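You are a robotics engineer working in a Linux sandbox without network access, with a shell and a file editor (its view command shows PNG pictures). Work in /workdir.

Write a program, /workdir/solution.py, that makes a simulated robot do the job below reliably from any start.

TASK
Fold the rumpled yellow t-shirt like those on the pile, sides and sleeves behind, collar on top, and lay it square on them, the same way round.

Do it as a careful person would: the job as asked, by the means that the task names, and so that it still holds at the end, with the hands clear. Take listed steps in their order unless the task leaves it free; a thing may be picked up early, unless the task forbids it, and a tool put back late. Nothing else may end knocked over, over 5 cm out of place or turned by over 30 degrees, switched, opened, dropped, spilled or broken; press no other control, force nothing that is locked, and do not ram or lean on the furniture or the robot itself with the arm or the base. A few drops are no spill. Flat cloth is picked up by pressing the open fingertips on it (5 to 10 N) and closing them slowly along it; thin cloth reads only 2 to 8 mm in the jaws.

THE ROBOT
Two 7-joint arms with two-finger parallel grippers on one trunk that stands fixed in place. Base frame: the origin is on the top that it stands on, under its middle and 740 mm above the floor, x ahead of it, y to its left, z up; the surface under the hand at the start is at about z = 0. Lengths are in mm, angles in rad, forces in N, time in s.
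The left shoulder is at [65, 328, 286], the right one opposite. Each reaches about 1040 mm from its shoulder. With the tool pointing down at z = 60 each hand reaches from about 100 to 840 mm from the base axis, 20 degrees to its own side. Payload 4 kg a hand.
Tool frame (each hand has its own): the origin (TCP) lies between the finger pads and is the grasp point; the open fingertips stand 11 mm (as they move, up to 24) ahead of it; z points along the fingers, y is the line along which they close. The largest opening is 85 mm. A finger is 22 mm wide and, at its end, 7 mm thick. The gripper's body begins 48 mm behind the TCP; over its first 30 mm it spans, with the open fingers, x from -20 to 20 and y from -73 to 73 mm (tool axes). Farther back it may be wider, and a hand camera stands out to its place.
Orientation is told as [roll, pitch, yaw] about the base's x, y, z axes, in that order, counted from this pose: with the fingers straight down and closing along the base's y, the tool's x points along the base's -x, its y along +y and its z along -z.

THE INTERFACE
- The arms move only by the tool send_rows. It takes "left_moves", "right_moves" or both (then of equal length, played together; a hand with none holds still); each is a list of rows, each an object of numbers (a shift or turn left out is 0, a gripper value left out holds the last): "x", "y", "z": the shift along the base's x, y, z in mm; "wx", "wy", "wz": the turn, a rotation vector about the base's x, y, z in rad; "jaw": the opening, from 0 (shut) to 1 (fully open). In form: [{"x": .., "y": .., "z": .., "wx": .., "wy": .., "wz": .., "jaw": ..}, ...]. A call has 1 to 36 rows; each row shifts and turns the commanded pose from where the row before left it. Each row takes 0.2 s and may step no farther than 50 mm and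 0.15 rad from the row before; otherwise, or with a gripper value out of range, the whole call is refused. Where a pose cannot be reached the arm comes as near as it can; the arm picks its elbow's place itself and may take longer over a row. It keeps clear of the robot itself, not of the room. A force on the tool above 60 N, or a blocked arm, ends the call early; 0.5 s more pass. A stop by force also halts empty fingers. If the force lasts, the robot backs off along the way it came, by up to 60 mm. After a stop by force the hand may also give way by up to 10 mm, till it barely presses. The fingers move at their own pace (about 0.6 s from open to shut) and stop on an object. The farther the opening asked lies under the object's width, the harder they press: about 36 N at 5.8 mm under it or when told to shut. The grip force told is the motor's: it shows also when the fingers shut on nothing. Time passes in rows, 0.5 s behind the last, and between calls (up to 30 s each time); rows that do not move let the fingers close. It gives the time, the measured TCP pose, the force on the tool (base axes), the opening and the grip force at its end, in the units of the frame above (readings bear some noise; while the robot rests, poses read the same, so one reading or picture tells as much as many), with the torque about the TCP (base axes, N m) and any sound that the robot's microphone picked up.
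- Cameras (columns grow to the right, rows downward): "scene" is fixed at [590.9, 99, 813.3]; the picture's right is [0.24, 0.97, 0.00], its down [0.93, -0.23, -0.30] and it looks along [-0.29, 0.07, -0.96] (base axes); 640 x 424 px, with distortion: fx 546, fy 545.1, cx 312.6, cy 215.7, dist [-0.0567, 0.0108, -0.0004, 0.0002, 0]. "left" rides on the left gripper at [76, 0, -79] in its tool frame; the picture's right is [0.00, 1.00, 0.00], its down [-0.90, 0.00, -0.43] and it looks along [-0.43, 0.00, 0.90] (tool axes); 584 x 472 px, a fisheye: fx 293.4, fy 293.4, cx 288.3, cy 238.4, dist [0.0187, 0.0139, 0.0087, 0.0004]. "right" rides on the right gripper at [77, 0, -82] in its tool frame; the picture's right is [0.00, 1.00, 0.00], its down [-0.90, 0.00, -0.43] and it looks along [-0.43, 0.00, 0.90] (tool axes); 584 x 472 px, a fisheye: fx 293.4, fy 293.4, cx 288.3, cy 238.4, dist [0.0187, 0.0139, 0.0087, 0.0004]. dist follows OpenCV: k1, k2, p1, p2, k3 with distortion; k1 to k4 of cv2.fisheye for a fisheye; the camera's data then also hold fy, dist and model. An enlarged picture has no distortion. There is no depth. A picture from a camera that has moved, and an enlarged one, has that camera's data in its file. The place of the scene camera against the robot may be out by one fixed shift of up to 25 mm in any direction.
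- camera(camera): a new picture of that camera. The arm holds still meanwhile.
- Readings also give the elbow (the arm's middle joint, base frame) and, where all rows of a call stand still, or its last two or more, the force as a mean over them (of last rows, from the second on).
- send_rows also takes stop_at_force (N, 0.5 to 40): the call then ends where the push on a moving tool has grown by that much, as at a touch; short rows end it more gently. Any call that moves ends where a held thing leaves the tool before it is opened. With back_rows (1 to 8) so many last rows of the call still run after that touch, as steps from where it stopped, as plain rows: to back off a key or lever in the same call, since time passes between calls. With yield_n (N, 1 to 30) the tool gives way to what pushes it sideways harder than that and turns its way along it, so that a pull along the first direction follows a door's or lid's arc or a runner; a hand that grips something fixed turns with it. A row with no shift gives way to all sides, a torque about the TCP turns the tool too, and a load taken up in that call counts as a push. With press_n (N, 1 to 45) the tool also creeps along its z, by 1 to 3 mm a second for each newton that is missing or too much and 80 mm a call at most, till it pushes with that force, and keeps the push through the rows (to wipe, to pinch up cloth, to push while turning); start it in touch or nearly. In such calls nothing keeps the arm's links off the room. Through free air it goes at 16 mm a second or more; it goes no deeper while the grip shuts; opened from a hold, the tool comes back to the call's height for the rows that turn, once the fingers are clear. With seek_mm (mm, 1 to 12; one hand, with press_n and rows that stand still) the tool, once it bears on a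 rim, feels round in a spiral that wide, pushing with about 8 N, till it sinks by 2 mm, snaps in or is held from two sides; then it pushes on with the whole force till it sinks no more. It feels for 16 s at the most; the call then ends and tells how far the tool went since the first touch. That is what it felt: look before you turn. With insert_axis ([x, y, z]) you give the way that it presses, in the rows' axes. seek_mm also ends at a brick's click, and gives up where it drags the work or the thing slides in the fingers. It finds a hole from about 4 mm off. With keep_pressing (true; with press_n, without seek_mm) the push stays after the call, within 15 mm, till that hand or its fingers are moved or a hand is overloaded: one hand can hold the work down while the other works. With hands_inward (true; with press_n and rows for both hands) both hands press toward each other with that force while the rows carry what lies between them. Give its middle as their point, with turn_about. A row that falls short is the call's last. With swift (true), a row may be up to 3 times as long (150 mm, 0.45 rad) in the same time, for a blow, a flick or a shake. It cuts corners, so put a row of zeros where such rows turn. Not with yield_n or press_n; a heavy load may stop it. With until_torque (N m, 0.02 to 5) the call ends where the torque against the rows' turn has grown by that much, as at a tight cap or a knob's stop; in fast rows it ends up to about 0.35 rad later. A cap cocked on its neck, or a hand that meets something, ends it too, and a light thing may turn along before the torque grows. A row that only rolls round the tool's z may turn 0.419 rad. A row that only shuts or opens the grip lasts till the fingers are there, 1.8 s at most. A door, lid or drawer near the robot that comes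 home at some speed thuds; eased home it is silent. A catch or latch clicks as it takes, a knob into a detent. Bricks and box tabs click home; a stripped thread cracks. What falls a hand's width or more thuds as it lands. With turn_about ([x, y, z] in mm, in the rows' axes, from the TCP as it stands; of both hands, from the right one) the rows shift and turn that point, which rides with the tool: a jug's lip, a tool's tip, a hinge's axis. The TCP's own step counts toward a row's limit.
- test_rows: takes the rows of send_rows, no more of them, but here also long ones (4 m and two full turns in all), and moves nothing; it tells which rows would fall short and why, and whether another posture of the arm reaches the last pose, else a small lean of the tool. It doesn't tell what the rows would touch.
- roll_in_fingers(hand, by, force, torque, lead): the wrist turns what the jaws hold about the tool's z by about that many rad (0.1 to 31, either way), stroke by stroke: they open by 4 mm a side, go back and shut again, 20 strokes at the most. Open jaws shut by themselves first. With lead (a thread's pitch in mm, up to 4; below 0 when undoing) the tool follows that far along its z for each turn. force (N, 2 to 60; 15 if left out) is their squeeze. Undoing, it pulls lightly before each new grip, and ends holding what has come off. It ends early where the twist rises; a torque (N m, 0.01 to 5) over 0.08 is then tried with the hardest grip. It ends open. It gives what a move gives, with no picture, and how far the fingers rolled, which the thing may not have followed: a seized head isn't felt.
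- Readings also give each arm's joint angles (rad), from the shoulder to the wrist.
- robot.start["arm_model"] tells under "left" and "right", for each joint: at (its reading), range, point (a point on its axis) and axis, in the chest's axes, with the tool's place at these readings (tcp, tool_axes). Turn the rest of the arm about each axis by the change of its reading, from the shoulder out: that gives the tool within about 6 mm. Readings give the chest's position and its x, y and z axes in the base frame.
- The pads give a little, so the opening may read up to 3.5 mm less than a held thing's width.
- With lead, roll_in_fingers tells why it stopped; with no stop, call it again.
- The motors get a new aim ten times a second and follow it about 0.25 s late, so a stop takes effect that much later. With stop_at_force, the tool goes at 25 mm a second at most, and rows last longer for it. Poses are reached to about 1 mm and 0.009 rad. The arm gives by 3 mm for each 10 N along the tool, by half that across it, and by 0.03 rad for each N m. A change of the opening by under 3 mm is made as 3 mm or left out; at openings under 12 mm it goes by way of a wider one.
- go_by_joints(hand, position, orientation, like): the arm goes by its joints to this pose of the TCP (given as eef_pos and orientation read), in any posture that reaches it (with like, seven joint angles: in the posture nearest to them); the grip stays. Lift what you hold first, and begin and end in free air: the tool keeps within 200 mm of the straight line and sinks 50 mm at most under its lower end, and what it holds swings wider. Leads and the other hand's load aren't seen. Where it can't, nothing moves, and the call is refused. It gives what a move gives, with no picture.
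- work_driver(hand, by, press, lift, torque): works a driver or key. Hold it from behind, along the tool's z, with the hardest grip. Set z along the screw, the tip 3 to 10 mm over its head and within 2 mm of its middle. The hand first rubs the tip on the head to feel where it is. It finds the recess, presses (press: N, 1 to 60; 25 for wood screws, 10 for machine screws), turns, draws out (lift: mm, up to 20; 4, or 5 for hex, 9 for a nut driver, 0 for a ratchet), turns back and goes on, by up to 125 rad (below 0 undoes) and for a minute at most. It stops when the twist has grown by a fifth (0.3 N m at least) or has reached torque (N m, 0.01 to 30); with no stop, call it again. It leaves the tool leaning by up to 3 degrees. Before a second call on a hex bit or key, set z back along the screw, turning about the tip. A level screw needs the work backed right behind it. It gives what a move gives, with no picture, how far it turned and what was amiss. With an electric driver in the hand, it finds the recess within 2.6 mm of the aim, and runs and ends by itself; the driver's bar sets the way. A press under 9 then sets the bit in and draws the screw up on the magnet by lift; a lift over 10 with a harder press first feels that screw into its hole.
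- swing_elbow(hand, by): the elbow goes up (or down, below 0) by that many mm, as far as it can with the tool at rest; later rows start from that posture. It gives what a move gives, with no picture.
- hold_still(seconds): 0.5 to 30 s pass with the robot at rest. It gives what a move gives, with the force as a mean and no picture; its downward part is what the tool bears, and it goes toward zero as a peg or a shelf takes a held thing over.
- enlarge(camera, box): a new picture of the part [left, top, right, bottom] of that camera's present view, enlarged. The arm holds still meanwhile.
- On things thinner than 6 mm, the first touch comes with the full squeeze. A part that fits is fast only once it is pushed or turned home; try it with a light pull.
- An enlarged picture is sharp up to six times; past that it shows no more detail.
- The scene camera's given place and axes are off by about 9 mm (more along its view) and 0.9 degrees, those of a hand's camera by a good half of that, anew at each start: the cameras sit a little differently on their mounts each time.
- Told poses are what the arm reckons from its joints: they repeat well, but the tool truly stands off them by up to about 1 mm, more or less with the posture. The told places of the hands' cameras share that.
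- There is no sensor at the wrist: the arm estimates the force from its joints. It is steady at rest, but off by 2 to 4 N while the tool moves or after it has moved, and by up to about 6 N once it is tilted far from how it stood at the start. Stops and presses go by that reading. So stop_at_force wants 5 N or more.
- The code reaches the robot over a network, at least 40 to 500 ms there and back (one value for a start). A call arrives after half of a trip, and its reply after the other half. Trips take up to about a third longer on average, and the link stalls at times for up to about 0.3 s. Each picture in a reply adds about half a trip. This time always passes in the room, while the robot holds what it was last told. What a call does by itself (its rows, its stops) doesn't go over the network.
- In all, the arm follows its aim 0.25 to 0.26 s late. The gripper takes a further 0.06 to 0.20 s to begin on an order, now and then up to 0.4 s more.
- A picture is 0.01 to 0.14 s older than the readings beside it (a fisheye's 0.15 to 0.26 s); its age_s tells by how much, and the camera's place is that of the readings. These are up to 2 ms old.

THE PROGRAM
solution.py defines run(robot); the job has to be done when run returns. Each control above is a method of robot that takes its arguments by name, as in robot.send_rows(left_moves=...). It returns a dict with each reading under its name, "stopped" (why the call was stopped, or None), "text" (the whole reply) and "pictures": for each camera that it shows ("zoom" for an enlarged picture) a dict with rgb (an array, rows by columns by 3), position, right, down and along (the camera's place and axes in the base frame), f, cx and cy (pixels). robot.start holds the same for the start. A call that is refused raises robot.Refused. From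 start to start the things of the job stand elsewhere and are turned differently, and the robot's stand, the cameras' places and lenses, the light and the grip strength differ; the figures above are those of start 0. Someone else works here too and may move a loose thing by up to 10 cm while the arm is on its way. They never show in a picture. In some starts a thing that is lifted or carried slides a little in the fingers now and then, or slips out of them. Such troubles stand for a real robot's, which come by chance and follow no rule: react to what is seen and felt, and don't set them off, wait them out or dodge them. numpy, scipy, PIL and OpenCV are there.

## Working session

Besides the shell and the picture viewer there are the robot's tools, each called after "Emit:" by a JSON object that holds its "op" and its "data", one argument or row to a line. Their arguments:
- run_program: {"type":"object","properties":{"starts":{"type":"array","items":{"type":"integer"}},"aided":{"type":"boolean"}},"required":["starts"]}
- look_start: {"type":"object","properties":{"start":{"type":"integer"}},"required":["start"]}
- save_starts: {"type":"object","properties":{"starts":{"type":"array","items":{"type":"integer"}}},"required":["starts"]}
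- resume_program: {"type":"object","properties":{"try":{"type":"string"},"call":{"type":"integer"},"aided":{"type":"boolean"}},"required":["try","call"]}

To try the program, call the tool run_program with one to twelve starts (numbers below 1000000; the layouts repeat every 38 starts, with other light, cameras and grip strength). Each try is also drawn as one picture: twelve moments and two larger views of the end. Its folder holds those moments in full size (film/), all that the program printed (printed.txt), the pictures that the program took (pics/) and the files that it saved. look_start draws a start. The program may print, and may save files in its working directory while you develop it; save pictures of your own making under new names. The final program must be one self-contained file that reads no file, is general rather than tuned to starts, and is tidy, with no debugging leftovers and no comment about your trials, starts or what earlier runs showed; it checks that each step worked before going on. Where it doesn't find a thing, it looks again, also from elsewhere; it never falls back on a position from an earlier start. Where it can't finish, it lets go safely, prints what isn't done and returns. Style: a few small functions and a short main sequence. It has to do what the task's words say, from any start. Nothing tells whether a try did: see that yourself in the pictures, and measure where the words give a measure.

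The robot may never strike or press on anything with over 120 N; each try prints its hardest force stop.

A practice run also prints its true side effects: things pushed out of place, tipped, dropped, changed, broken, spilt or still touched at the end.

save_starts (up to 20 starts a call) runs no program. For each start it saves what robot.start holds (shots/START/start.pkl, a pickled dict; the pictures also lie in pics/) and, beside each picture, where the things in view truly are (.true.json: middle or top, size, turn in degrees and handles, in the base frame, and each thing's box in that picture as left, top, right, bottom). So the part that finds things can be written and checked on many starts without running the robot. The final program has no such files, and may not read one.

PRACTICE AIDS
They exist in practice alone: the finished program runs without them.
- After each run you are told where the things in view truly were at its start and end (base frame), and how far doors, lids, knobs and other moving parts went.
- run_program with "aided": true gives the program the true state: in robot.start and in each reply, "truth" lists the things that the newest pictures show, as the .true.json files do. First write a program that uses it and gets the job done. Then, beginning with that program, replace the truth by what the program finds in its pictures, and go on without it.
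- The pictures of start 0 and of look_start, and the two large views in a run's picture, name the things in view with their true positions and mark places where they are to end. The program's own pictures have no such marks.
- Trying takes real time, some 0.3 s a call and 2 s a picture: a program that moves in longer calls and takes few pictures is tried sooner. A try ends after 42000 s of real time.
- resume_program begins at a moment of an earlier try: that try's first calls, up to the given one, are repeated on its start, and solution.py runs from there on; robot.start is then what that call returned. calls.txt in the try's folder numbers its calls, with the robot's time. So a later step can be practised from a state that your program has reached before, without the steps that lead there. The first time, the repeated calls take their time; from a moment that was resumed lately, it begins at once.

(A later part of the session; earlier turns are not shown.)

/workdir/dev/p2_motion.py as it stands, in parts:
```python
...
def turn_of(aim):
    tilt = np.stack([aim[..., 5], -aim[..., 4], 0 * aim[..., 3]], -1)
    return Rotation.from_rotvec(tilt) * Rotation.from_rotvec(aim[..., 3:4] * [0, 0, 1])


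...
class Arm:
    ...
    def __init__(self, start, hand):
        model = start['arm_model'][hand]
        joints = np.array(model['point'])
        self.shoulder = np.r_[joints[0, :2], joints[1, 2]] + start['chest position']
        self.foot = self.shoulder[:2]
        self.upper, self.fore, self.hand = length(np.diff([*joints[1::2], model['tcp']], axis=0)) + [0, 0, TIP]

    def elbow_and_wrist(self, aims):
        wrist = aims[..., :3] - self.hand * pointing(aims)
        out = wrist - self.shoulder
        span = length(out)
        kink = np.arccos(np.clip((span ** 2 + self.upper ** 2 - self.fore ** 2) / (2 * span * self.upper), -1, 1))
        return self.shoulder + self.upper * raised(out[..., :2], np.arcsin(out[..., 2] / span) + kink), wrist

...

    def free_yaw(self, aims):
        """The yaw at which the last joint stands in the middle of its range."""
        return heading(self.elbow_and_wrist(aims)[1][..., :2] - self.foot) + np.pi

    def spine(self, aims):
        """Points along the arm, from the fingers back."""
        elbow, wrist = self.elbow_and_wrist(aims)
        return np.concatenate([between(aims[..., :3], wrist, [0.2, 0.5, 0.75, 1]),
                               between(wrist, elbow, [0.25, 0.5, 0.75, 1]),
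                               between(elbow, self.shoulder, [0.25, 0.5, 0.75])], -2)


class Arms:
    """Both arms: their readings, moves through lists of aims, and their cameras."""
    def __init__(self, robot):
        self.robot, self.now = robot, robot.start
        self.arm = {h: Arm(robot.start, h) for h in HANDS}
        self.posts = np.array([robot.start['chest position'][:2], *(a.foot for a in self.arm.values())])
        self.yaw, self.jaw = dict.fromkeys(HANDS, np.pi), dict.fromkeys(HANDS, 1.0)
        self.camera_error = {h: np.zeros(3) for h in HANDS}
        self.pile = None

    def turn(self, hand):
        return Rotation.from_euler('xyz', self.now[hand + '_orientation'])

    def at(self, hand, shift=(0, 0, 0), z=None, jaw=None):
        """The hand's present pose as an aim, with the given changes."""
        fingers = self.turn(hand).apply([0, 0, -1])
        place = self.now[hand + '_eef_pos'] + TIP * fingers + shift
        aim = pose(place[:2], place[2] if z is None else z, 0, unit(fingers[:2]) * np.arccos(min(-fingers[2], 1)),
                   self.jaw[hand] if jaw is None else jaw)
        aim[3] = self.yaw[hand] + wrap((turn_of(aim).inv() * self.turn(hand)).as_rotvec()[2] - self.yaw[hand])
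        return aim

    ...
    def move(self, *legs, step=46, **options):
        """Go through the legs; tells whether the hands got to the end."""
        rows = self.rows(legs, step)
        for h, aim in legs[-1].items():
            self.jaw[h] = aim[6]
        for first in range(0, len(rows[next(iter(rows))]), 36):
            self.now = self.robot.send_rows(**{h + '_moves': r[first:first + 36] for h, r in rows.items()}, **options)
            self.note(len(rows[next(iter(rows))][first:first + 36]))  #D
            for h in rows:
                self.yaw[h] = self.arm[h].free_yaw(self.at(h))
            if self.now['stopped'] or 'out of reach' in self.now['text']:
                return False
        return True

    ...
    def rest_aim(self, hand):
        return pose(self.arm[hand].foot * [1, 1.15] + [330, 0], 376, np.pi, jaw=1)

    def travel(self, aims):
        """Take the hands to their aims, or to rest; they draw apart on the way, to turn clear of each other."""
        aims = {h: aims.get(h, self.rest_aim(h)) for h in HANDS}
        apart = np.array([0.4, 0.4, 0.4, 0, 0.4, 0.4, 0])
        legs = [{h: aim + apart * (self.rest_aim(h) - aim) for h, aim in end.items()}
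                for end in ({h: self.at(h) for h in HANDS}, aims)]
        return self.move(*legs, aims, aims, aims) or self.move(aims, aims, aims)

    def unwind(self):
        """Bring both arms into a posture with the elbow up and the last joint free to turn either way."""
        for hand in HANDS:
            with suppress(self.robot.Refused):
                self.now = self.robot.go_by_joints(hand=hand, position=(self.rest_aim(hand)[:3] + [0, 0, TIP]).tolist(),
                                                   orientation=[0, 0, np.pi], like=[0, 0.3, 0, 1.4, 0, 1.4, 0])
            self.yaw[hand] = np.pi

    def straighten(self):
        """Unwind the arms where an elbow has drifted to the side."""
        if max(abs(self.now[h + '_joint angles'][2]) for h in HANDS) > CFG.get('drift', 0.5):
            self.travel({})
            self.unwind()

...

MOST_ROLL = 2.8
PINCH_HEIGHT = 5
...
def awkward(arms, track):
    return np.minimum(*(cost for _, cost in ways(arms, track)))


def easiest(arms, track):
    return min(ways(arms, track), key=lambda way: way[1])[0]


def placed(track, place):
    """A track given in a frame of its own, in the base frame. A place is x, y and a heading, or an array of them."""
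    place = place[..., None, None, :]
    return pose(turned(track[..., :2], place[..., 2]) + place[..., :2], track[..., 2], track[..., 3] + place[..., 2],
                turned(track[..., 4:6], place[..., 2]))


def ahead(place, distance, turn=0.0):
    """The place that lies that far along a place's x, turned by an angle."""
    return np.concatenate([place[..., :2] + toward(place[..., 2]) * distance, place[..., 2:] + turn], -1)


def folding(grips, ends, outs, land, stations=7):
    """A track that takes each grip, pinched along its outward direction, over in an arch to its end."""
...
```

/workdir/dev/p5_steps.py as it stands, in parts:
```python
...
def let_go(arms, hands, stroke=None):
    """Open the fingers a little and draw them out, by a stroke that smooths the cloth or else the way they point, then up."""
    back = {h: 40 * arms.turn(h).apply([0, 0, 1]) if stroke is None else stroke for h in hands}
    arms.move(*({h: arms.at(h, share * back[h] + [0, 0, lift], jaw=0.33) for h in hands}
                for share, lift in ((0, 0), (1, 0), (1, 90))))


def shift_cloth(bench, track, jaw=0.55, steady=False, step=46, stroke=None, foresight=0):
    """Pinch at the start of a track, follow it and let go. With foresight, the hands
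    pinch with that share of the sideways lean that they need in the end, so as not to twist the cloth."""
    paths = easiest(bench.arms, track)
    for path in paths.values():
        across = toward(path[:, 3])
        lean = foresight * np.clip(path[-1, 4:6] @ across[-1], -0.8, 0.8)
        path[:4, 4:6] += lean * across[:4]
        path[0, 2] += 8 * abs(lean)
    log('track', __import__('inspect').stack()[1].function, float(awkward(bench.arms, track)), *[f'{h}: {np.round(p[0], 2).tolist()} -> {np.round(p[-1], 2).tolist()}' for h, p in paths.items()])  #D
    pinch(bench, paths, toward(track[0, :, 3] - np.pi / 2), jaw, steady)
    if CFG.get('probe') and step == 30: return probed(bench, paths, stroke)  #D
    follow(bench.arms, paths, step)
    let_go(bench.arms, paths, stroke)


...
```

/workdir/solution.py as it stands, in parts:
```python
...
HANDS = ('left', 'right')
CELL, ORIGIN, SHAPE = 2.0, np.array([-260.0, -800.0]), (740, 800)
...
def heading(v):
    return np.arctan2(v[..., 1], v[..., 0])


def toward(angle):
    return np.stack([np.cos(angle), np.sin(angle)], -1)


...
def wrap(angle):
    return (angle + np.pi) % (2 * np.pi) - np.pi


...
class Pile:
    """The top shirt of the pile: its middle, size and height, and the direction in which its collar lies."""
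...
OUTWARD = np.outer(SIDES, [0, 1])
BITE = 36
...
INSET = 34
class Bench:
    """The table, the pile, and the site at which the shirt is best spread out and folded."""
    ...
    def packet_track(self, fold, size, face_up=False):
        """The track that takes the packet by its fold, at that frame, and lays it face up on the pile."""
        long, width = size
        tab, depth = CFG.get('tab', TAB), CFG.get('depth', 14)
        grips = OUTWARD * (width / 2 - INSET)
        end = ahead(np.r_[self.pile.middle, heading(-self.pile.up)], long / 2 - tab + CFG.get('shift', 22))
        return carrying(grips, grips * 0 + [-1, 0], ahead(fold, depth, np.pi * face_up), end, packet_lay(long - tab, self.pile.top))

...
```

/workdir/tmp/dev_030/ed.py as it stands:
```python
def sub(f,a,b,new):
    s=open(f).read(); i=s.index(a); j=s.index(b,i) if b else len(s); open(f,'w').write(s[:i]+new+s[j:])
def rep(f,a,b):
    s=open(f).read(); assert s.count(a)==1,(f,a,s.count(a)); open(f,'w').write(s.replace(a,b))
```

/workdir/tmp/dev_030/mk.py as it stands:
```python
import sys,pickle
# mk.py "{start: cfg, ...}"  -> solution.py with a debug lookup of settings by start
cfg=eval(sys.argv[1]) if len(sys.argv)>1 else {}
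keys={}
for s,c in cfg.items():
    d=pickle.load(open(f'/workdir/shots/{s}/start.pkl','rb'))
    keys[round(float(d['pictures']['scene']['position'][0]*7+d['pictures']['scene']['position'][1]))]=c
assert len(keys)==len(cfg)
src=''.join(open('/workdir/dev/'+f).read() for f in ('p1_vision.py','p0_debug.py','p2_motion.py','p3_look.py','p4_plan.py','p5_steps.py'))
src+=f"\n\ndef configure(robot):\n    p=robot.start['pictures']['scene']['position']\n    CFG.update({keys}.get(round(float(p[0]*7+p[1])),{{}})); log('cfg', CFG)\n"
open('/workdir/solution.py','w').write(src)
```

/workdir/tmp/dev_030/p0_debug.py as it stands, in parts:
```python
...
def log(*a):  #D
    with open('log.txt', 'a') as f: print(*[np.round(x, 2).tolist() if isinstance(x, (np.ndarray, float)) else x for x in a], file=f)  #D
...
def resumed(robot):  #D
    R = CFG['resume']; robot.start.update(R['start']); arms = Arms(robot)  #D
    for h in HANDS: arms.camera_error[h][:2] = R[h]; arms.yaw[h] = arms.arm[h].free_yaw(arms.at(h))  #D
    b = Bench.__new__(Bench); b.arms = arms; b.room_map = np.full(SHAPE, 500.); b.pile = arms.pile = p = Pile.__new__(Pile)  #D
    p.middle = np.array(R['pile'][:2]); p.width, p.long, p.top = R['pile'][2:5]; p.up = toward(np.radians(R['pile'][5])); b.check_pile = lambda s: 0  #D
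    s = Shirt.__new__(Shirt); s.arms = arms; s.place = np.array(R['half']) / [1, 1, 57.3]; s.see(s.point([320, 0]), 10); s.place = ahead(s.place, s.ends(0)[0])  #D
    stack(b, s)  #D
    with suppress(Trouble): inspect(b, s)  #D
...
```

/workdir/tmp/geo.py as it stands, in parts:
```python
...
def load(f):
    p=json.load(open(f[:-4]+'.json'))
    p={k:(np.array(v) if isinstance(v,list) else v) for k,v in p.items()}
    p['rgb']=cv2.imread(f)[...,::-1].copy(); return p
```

View /workdir/tmp/v.png

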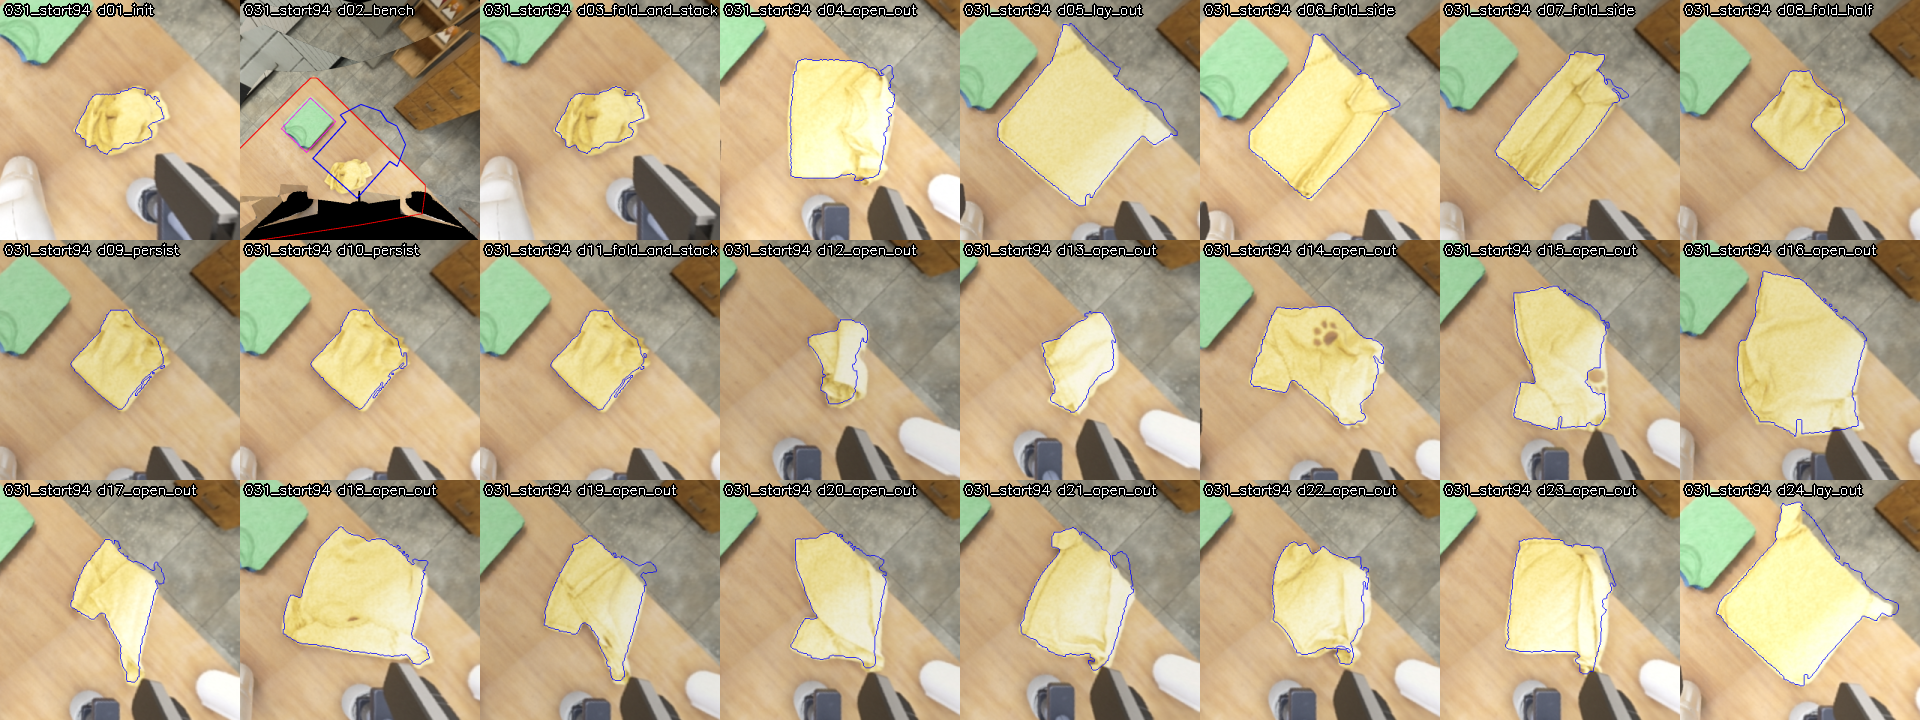

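```bash
cd /workdir/dev; cp -r /workdir/dev /workdir/tmp/dev_031; cat ed.py; python3 - <<'E'
import pickle,numpy as np
d=pickle.load(open('/workdir/shots/0/start.pkl','rb'))
for h in('left','right'):
    m=d['arm_model'][h]; print(h,{k:np.round(v,2).tolist() for k,v in m.items()})
E
grep -E "^track (stack|fold)" ../runs/031_start{43,56,58,75,81,65,50}/log.txt | grep -E "26.0|stack" | cut -c9-330; grep -E "^pile" ../runs/031_start{43,56,58,75,40,65,50}/log.txt | awk 'NR%3==1'
```

```text
def sub(f,a,b,new):
    s=open(f).read(); i=s.index(a); j=s.index(b,i) if b else len(s); open(f,'w').write(s[:i]+new+s[j:])
def rep(f,a,b):
    s=open(f).read(); assert s.count(a)==1,(f,a,s.count(a)); open(f,'w').write(s.replace(a,b))
031_start43/log.txt:track fold 5.45 right: [231.31, 124.6, 5.0, 1.55, 0.0, 0.0, 0.0] -> [399.94, -23.16, 26.0, 1.55, -0.3, 0.26, 0.0] left: [305.6, 209.5, 5.0, 3.99, 0.0, 0.0, 0.0] -> [474.29, 61.69, 26.0, 3.99, -0.3, 0.26, 0.0]
031_start43/log.txt:track stack 5.04 right: [303.38, 48.78, 7.31, 1.34, 0.07, 0.28, 0.0] -> [576.25, 238.23, 64.0, 1.27, -0.28, 0.59, 0.0] left: [373.06, 136.89, 5.4, 4.04, 0.03, 0.04, 0.0] -> [651.82, 321.35, 64.0, 3.97, -0.32, 0.4, 0.0]
031_start43/log.txt:track stack 182.56 right: [574.28, 206.74, 6.88, 1.15, 0.17, 0.29, 0.0] -> [569.51, 235.25, 64.0, 1.13, -0.29, 0.57, 0.0] left: [657.29, 301.27, 5.4, 3.99, 0.03, 0.04, 0.0] -> [654.14, 328.34, 64.0, 3.97, -0.32, 0.4, 0.0]
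031_start56/log.txt:track fold 3.28 right: [172.81, 79.55, 5.0, 7.12, -0.0, 0.0, 0.0] -> [342.69, -72.56, 26.0, 6.36, -0.3, 0.27, 0.0] left: [258.51, 161.19, 5.0, 3.98, -0.0, 0.0, 0.0] -> [421.4, 15.35, 26.0, 3.98, -0.3, 0.27, 0.0]
031_start56/log.txt:track stack 6.08 right: [242.45, 19.19, 6.61, 1.43, 0.03, 0.2, 0.0] -> [500.82, 168.6, 56.0, 1.42, -0.44, 0.41, 0.0] left: [324.16, 110.09, 5.0, 3.98, 0.0, 0.0, 0.0] -> [583.58, 258.55, 56.0, 3.97, -0.44, 0.41, 0.0]
031_start58/log.txt:track fold 4.24 right: [216.21, 7.34, 5.0, 1.48, 0.0, 0.0, 0.0] -> [393.29, -151.49, 26.0, 1.48, -0.3, 0.27, 0.0] left: [297.77, 94.33, 5.0, 3.98, -0.0, 0.0, 0.0] -> [472.89, -62.74, 26.0, 3.98, -0.3, 0.27, 0.0]
031_start58/log.txt:track stack 5.11 right: [294.21, -62.79, 5.57, 1.19, 0.03, 0.07, 0.0] -> [571.85, 96.0, 64.0, 1.03, -0.44, 0.41, 0.0] left: [356.84, 33.62, 5.51, 4.14, 0.03, 0.05, 0.0] -> [649.53, 180.74, 64.0, 3.97, -0.22, 0.35, 0.0]
031_start75/log.txt:track fold 3.5 right: [241.93, 115.06, 5.0, 1.52, 0.0, 0.0, 0.0] -> [461.6, -21.31, 26.0, 1.52, -0.34, 0.21, 0.0] left: [306.25, 209.6, 5.0, 4.16, -0.0, 0.0, 0.0] -> [521.85, 75.75, 26.0, 4.16, -0.34, 0.21, 0.0]
031_start75/log.txt:track stack 4.18 right: [348.54, 42.74, 7.51, 1.25, 0.1, 0.3, 0.0] -> [647.19, 242.42, 60.0, 0.94, -0.11, 0.73, 0.0] left: [395.05, 138.8, 6.06, 4.26, 0.06, 0.12, 0.0] -> [720.7, 319.79, 60.0, 3.95, -0.11, 0.41, 0.0]
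031_start81/log.txt:track fold 3.04 right: [230.35, 159.08, 5.0, 7.15, -0.0, 0.0, 0.0] -> [409.0, 8.07, 26.0, 6.46, -0.31, 0.26, 0.0] left: [308.07, 245.98, 5.0, 4.01, -0.0, 0.0, 0.0] -> [484.23, 97.07, 26.0, 4.01, -0.31, 0.26, 0.0]
031_start81/log.txt:track stack 4.59 right: [298.31, 97.56, 7.49, 1.4, 0.05, 0.31, 0.0] -> [574.34, 239.28, 60.0, 1.36, -0.28, 0.59, 0.0] left: [374.49, 189.14, 5.4, 4.02, 0.03, 0.04, 0.0] -> [654.47, 327.43, 60.0, 3.97, -0.32, 0.4, 0.0]
031_start81/log.txt:track stack 146.57 right: [570.18, 212.02, 6.86, 1.16, 0.16, 0.29, 0.0] -> [570.1, 236.5, 60.0, 1.12, -0.29, 0.57, 0.0] left: [653.51, 310.43, 5.41, 4.01, 0.03, 0.04, 0.0] -> [656.84, 331.91, 60.0, 3.97, -0.32, 0.4, 0.0]
031_start65/log.txt:track fold 1.62 right: [187.61, -57.38, 5.0, 1.47, 0.0, 0.0, 0.0] -> [500.44, -151.35, 26.0, 1.47, -0.38, 0.12, 0.0] left: [231.4, 52.76, 5.0, 4.42, -0.0, 0.0, 0.0] -> [534.41, -38.26, 26.0, 4.42, -0.36, 0.1, 0.0]
031_start65/log.txt:track stack 3.92 right: [371.21, -112.49, 6.99, 1.24, 0.08, 0.24, 0.0] -> [710.61, 103.01, 56.0, 0.8, -0.08, 0.65, 0.0] left: [408.11, -3.66, 6.63, 4.39, 0.07, 0.19, 0.0] -> [790.61, 185.51, 56.0, 3.94, 0.18, 0.3, 0.0]
031_start50/log.txt:track fold 1.53 right: [213.59, -28.8, 5.0, 1.44, 0.0, 0.0, 0.0] -> [529.5, -129.32, 26.0, 1.44, -0.38, 0.12, 0.0] left: [249.65, 83.4, 5.0, 4.4, -0.0, 0.0, 0.0] -> [565.23, -17.02, 26.0, 4.4, -0.32, 0.08, 0.0]
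031_start50/log.txt:track stack 7.76 right: [392.04, -87.35, 8.84, 1.27, 0.14, 0.46, 0.0] -> [845.05, 96.34, 64.0, 0.81, 0.31, 0.82, 0.0] left: [428.13, 28.3, 7.84, 4.41, 0.11, 0.34, 0.0] -> [928.95, 183.73, 64.0, 3.95, 0.6, 0.24, 0.0]
../runs/031_start43/log.txt:pile [545.61, 341.35] 180.53 217.61 40.0 138.01
../runs/031_start56/log.txt:pile [473.83, 274.79] 186.44 224.7 32.0 136.68
../runs/031_start58/log.txt:pile [539.84, 202.27] 186.25 225.69 40.0 136.74
../runs/031_start75/log.txt:pile [615.42, 345.8] 183.45 221.21 36.0 135.86
../runs/031_start40/log.txt:pile [545.58, 275.95] 181.73 222.85 36.0 136.85
../runs/031_start65/log.txt:pile [686.75, 206.18] 186.48 225.33 32.0 135.88
../runs/031_start50/log.txt:pile [820.91, 203.49] 184.38 224.24 40.0 136.17Traceback (most recent call last):
  File "<stdin>", line 4, in <module>
    return _wrapfunc(a, 'round', decimals=decimals, out=out)
    return _wrapit(obj, method, *args, **kwds)
    result = getattr(arr, method)(*args, **kwds)
numpy._core._exceptions._UFuncOutputCastingError: Cannot cast ufunc 'multiply' output from dtype('float64') to dtype('bool') with casting rule 'same_kind'
```

```bash
cd /workdir/dev; python3 - <<'E'
import pickle,numpy as np
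d=pickle.load(open('/workdir/shots/0/start.pkl','rb'))
for h in('left','right'):
    m=d['arm_model'][h]; print(h,m)
E
python3 - <<'E'
from ed import *
f='p2_motion.py'
rep(f,"""        self.foot = self.shoulder[:2]
""","""        self.foot, self.side = self.shoulder[:2], np.sign(self.shoulder[1])
""")
sub(f,"    def free_yaw(self, aims):","    def spine(",'''    def free_yaw(self, aims):
        """The yaw from which the hand can turn equally far both ways, given that the elbow can swing outward."""
        return heading(self.elbow_and_wrist(aims)[1][..., :2] - self.foot) + np.pi - self.side * CFG.get('bias', 0.45)

''')
rep(f,"        self.yaw, self.jaw = dict.fromkeys(HANDS, np.pi), dict.fromkeys(HANDS, 1.0)\n","        self.jaw = dict.fromkeys(HANDS, 1.0)\n")
rep(f,"""        aim[3] = self.yaw[hand] + wrap((turn_of(aim).inv() * self.turn(hand)).as_rotvec()[2] - self.yaw[hand])
""","""        forearm = self.arm[hand].elbow_and_wrist(aim)[1] - shift - self.now[hand + '_elbow']
        about = heading(forearm) + np.pi - self.arm[hand].side * self.now[hand + '_joint angles'][6]
        aim[3] = about + wrap((turn_of(aim).inv() * self.turn(hand)).as_rotvec()[2] - about)
""")
rep(f,"""            for h in rows:
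                self.yaw[h] = self.arm[h].free_yaw(self.at(h))
""","")
rep(f,"""            self.yaw[hand] = np.pi
""","")
rep(f,"MOST_ROLL = 2.8","MOST_ROLL = 3.1")
sub(f,"        apart = np.array([0.4,","        return self.move(*legs, aims","""        legs = [{h: self.drawn_back(h, aim) for h, aim in end.items()} for end in ({h: self.at(h) for h in HANDS}, aims)]
""")
rep(f,"    def travel(self, aims):",'''    def drawn_back(self, hand, aim):
        """An aim part of the way toward rest, with the wrist wound no farther."""
        back = aim + np.array([0.4, 0.4, 0.4, 0, 0.4, 0.4, 0]) * (self.rest_aim(hand) - aim)
        free, roll = self.arm[hand].free_yaw(back), max(abs(aim[3] - self.arm[hand].free_yaw(aim)), 2)
        back[3] = np.clip(back[3], free - roll, free + roll)
        return back

    def travel(self, aims):''')
rep('p0_debug.py',"; arms.yaw[h] = arms.arm[h].free_yaw(arms.at(h))","")
f='p5_steps.py'
sub(f,"    for path in paths.values():\n        across","    log('track'","""    for path, across in zip(paths.values(), toward(track[..., 3].T)):
        lean = foresight * np.clip(path[-1, 4:6] @ across[-1], -0.8, 0.8)
        path[:4, 4:6] += lean * across[:4]
        path[0, 2] += 8 * abs(lean)
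""")
E
cat > e11.py <<'E'


def run(robot):
    arms = Arms(robot); arms.unwind()
    cases = [((189, 133, -42), (474, 275, 136.7), 90), ((259, 197, -41.4), (545, 341, 138), 90), ((241, 63, -42.4), (540, 202, 136.7), 80), ((262, 174, -35.5), (615, 346, 136), 60), ((192, 11, -19), (687, 206, 136), 0), ((200, 128, -37), (474, 275, 136.7), 90), ((230, 100, -30), (545, 276, 136.7), 40)]
    for site, pile, pull in cases:
        b = Bench.__new__(Bench); b.arms = arms; b.room_map = np.full(SHAPE, 500.); b.pile = p = Pile.__new__(Pile)
        p.middle = np.array(pile[:2], float); p.width, p.long, p.top = 186, 225, 36; p.up = toward(np.radians(pile[2])); b.half, b.long = 158, 432
        place = np.array(site) / [1, 1, 57.3]
        grips = OUTWARD * (93 - INSET) + [BITE, 0]
        half = placed(folding(grips, grips + [0.76 * b.long - pull, 0], grips * 0 + [1, 0], 18), place)
        carry = b.packet_track(ahead(place, b.long - p.long - pull), (p.long, 184))
        for name, track in (('half', half), ('carry', carry)):
            track[..., 2] += 12
            paths = easiest(arms, track)
            log('CASE', site, name, float(awkward(arms, track)), *[(h, np.round(q[:, 3] - arms.arm[h].free_yaw(q), 1).tolist(), np.round(wrap(2 * (q[:, 3] - track[:, 0, 3])) / 2, 1).tolist()) for h, q in paths.items()])
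            arms.straighten()
            arms.travel({h: q[0] + [0, 0, 100, 0, 0, 0, 0.5] for h, q in paths.items()})
            arms.move({h: q[0] for h, q in paths.items()})
            log('   q', np.array(arms.now['right_joint angles']), arms.now['right_elbow'], arms.now['left_elbow'])
            arms.move(*[dict(zip(paths, a)) for a in zip(*paths.values())][1:], step=30 if name == 'carry' else 46)
            log('   q', np.array(arms.now['right_joint angles']), arms.now['right_elbow'], arms.now['left_elbow'])
            let_go(arms, HANDS, np.r_[45 * toward(place[2]), 8])
            arms.travel({})
E
python3 mk.py "{}"; cat e11.py >> ../solution.py
```

```text
left {'at': [2.04954, -0.62518, 1.44531, 1.7202, 0.62273, 1.51983, 2.47104], 'range': [[-3.05433, 3.05433], [-2.19911, 2.19911], [-3.05433, 3.05433], [0.03491, 2.53073], [-3.05433, 3.05433], [-2.04204, 2.04204], [-3.05433, 3.05433]], 'point': [[60.0, 330.0, -128.3], [64.8, 327.5, 0.0], [127.2, 433.9, 170.6], [180.8, 539.0, 344.9], [341.2, 405.9, 338.5], [424.2, 340.3, 333.4], [424.7, 340.1, 166.0]], 'axis': [[0.0, 0.0, -1.0], [0.8875, -0.4607, 0.0], [0.2697, 0.5195, 0.8108], [0.4817, 0.6563, -0.5807], [0.7844, -0.6184, -0.0483], [0.6192, 0.7852, 0.0023], [0.0035, 0.0002, -1.0]], 'slides': [False, False, False, False, False, False, False], 'tcp': [425.2, 340.2, 23.9], 'tool_axes': [[-1.0, -0.0029, -0.0035], [-0.0029, 1.0, 0.0002], [0.0035, 0.0002, -1.0]]}
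right {'at': [0.64054, 0.29234, -0.13858, 1.47829, 0.04014, 1.37375, 2.36073], 'range': [[-3.05433, 3.05433], [-2.19911, 2.19911], [-3.05433, 3.05433], [0.03491, 2.53073], [-3.05433, 3.05433], [-2.04204, 2.04204], [-3.05433, 3.05433]], 'point': [[60.0, -330.0, -128.3], [63.2, -334.3, 0.0], [115.7, -303.2, 201.5], [159.8, -262.4, 403.2], [300.5, -113.9, 362.6], [374.1, -40.6, 341.9], [374.0, -40.5, 174.4]], 'axis': [[0.0, 0.0, 1.0], [-0.5976, 0.8018, 0.0], [-0.2311, -0.1723, -0.9575], [-0.6979, 0.7151, 0.0398], [-0.6963, -0.6905, 0.1959], [-0.7041, 0.7101, 0.0004], [0.0004, -0.0002, 1.0]], 'slides': [False, False, False, False, False, False, False], 'tcp': [373.9, -40.4, 32.4], 'tool_axes': [[-1.0, -0.0003, 0.0004], [-0.0003, 1.0, 0.0002], [-0.0004, 0.0002, -1.0]]}
```

Emit:
{"op": "run_program", "data": {
  "starts": [24],
  "aided": true
}}

```text
start 24: the program ran to its end; ended at 492 s after 118 calls; force stops 0; side effects: none; picture: runs/032_start24/film.png
truly, at the start (base frame, mm): yellow t-shirt middle [602.0, -162.0, 32.0], its own corners (two of the hem, then the upper outer ends) [[569.0, -90.0, 1.0], [603.0, -155.0, 1.0], [528.0, -244.0, 1.0], [654.0, -83.0, 1.0]], the middle of its top edge [611.0, -249.0, 5.0], 21% lying open
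truly, at the end (base frame, mm): yellow t-shirt middle [614.0, -164.0, 29.0], its own corners (two of the hem, then the upper outer ends) [[569.0, -90.0, 1.0], [602.0, -155.0, 1.0], [528.0, -245.0, 1.0], [654.0, -83.0, 1.0]], the middle of its top edge [615.0, -252.0, 5.0], 20% lying open
```

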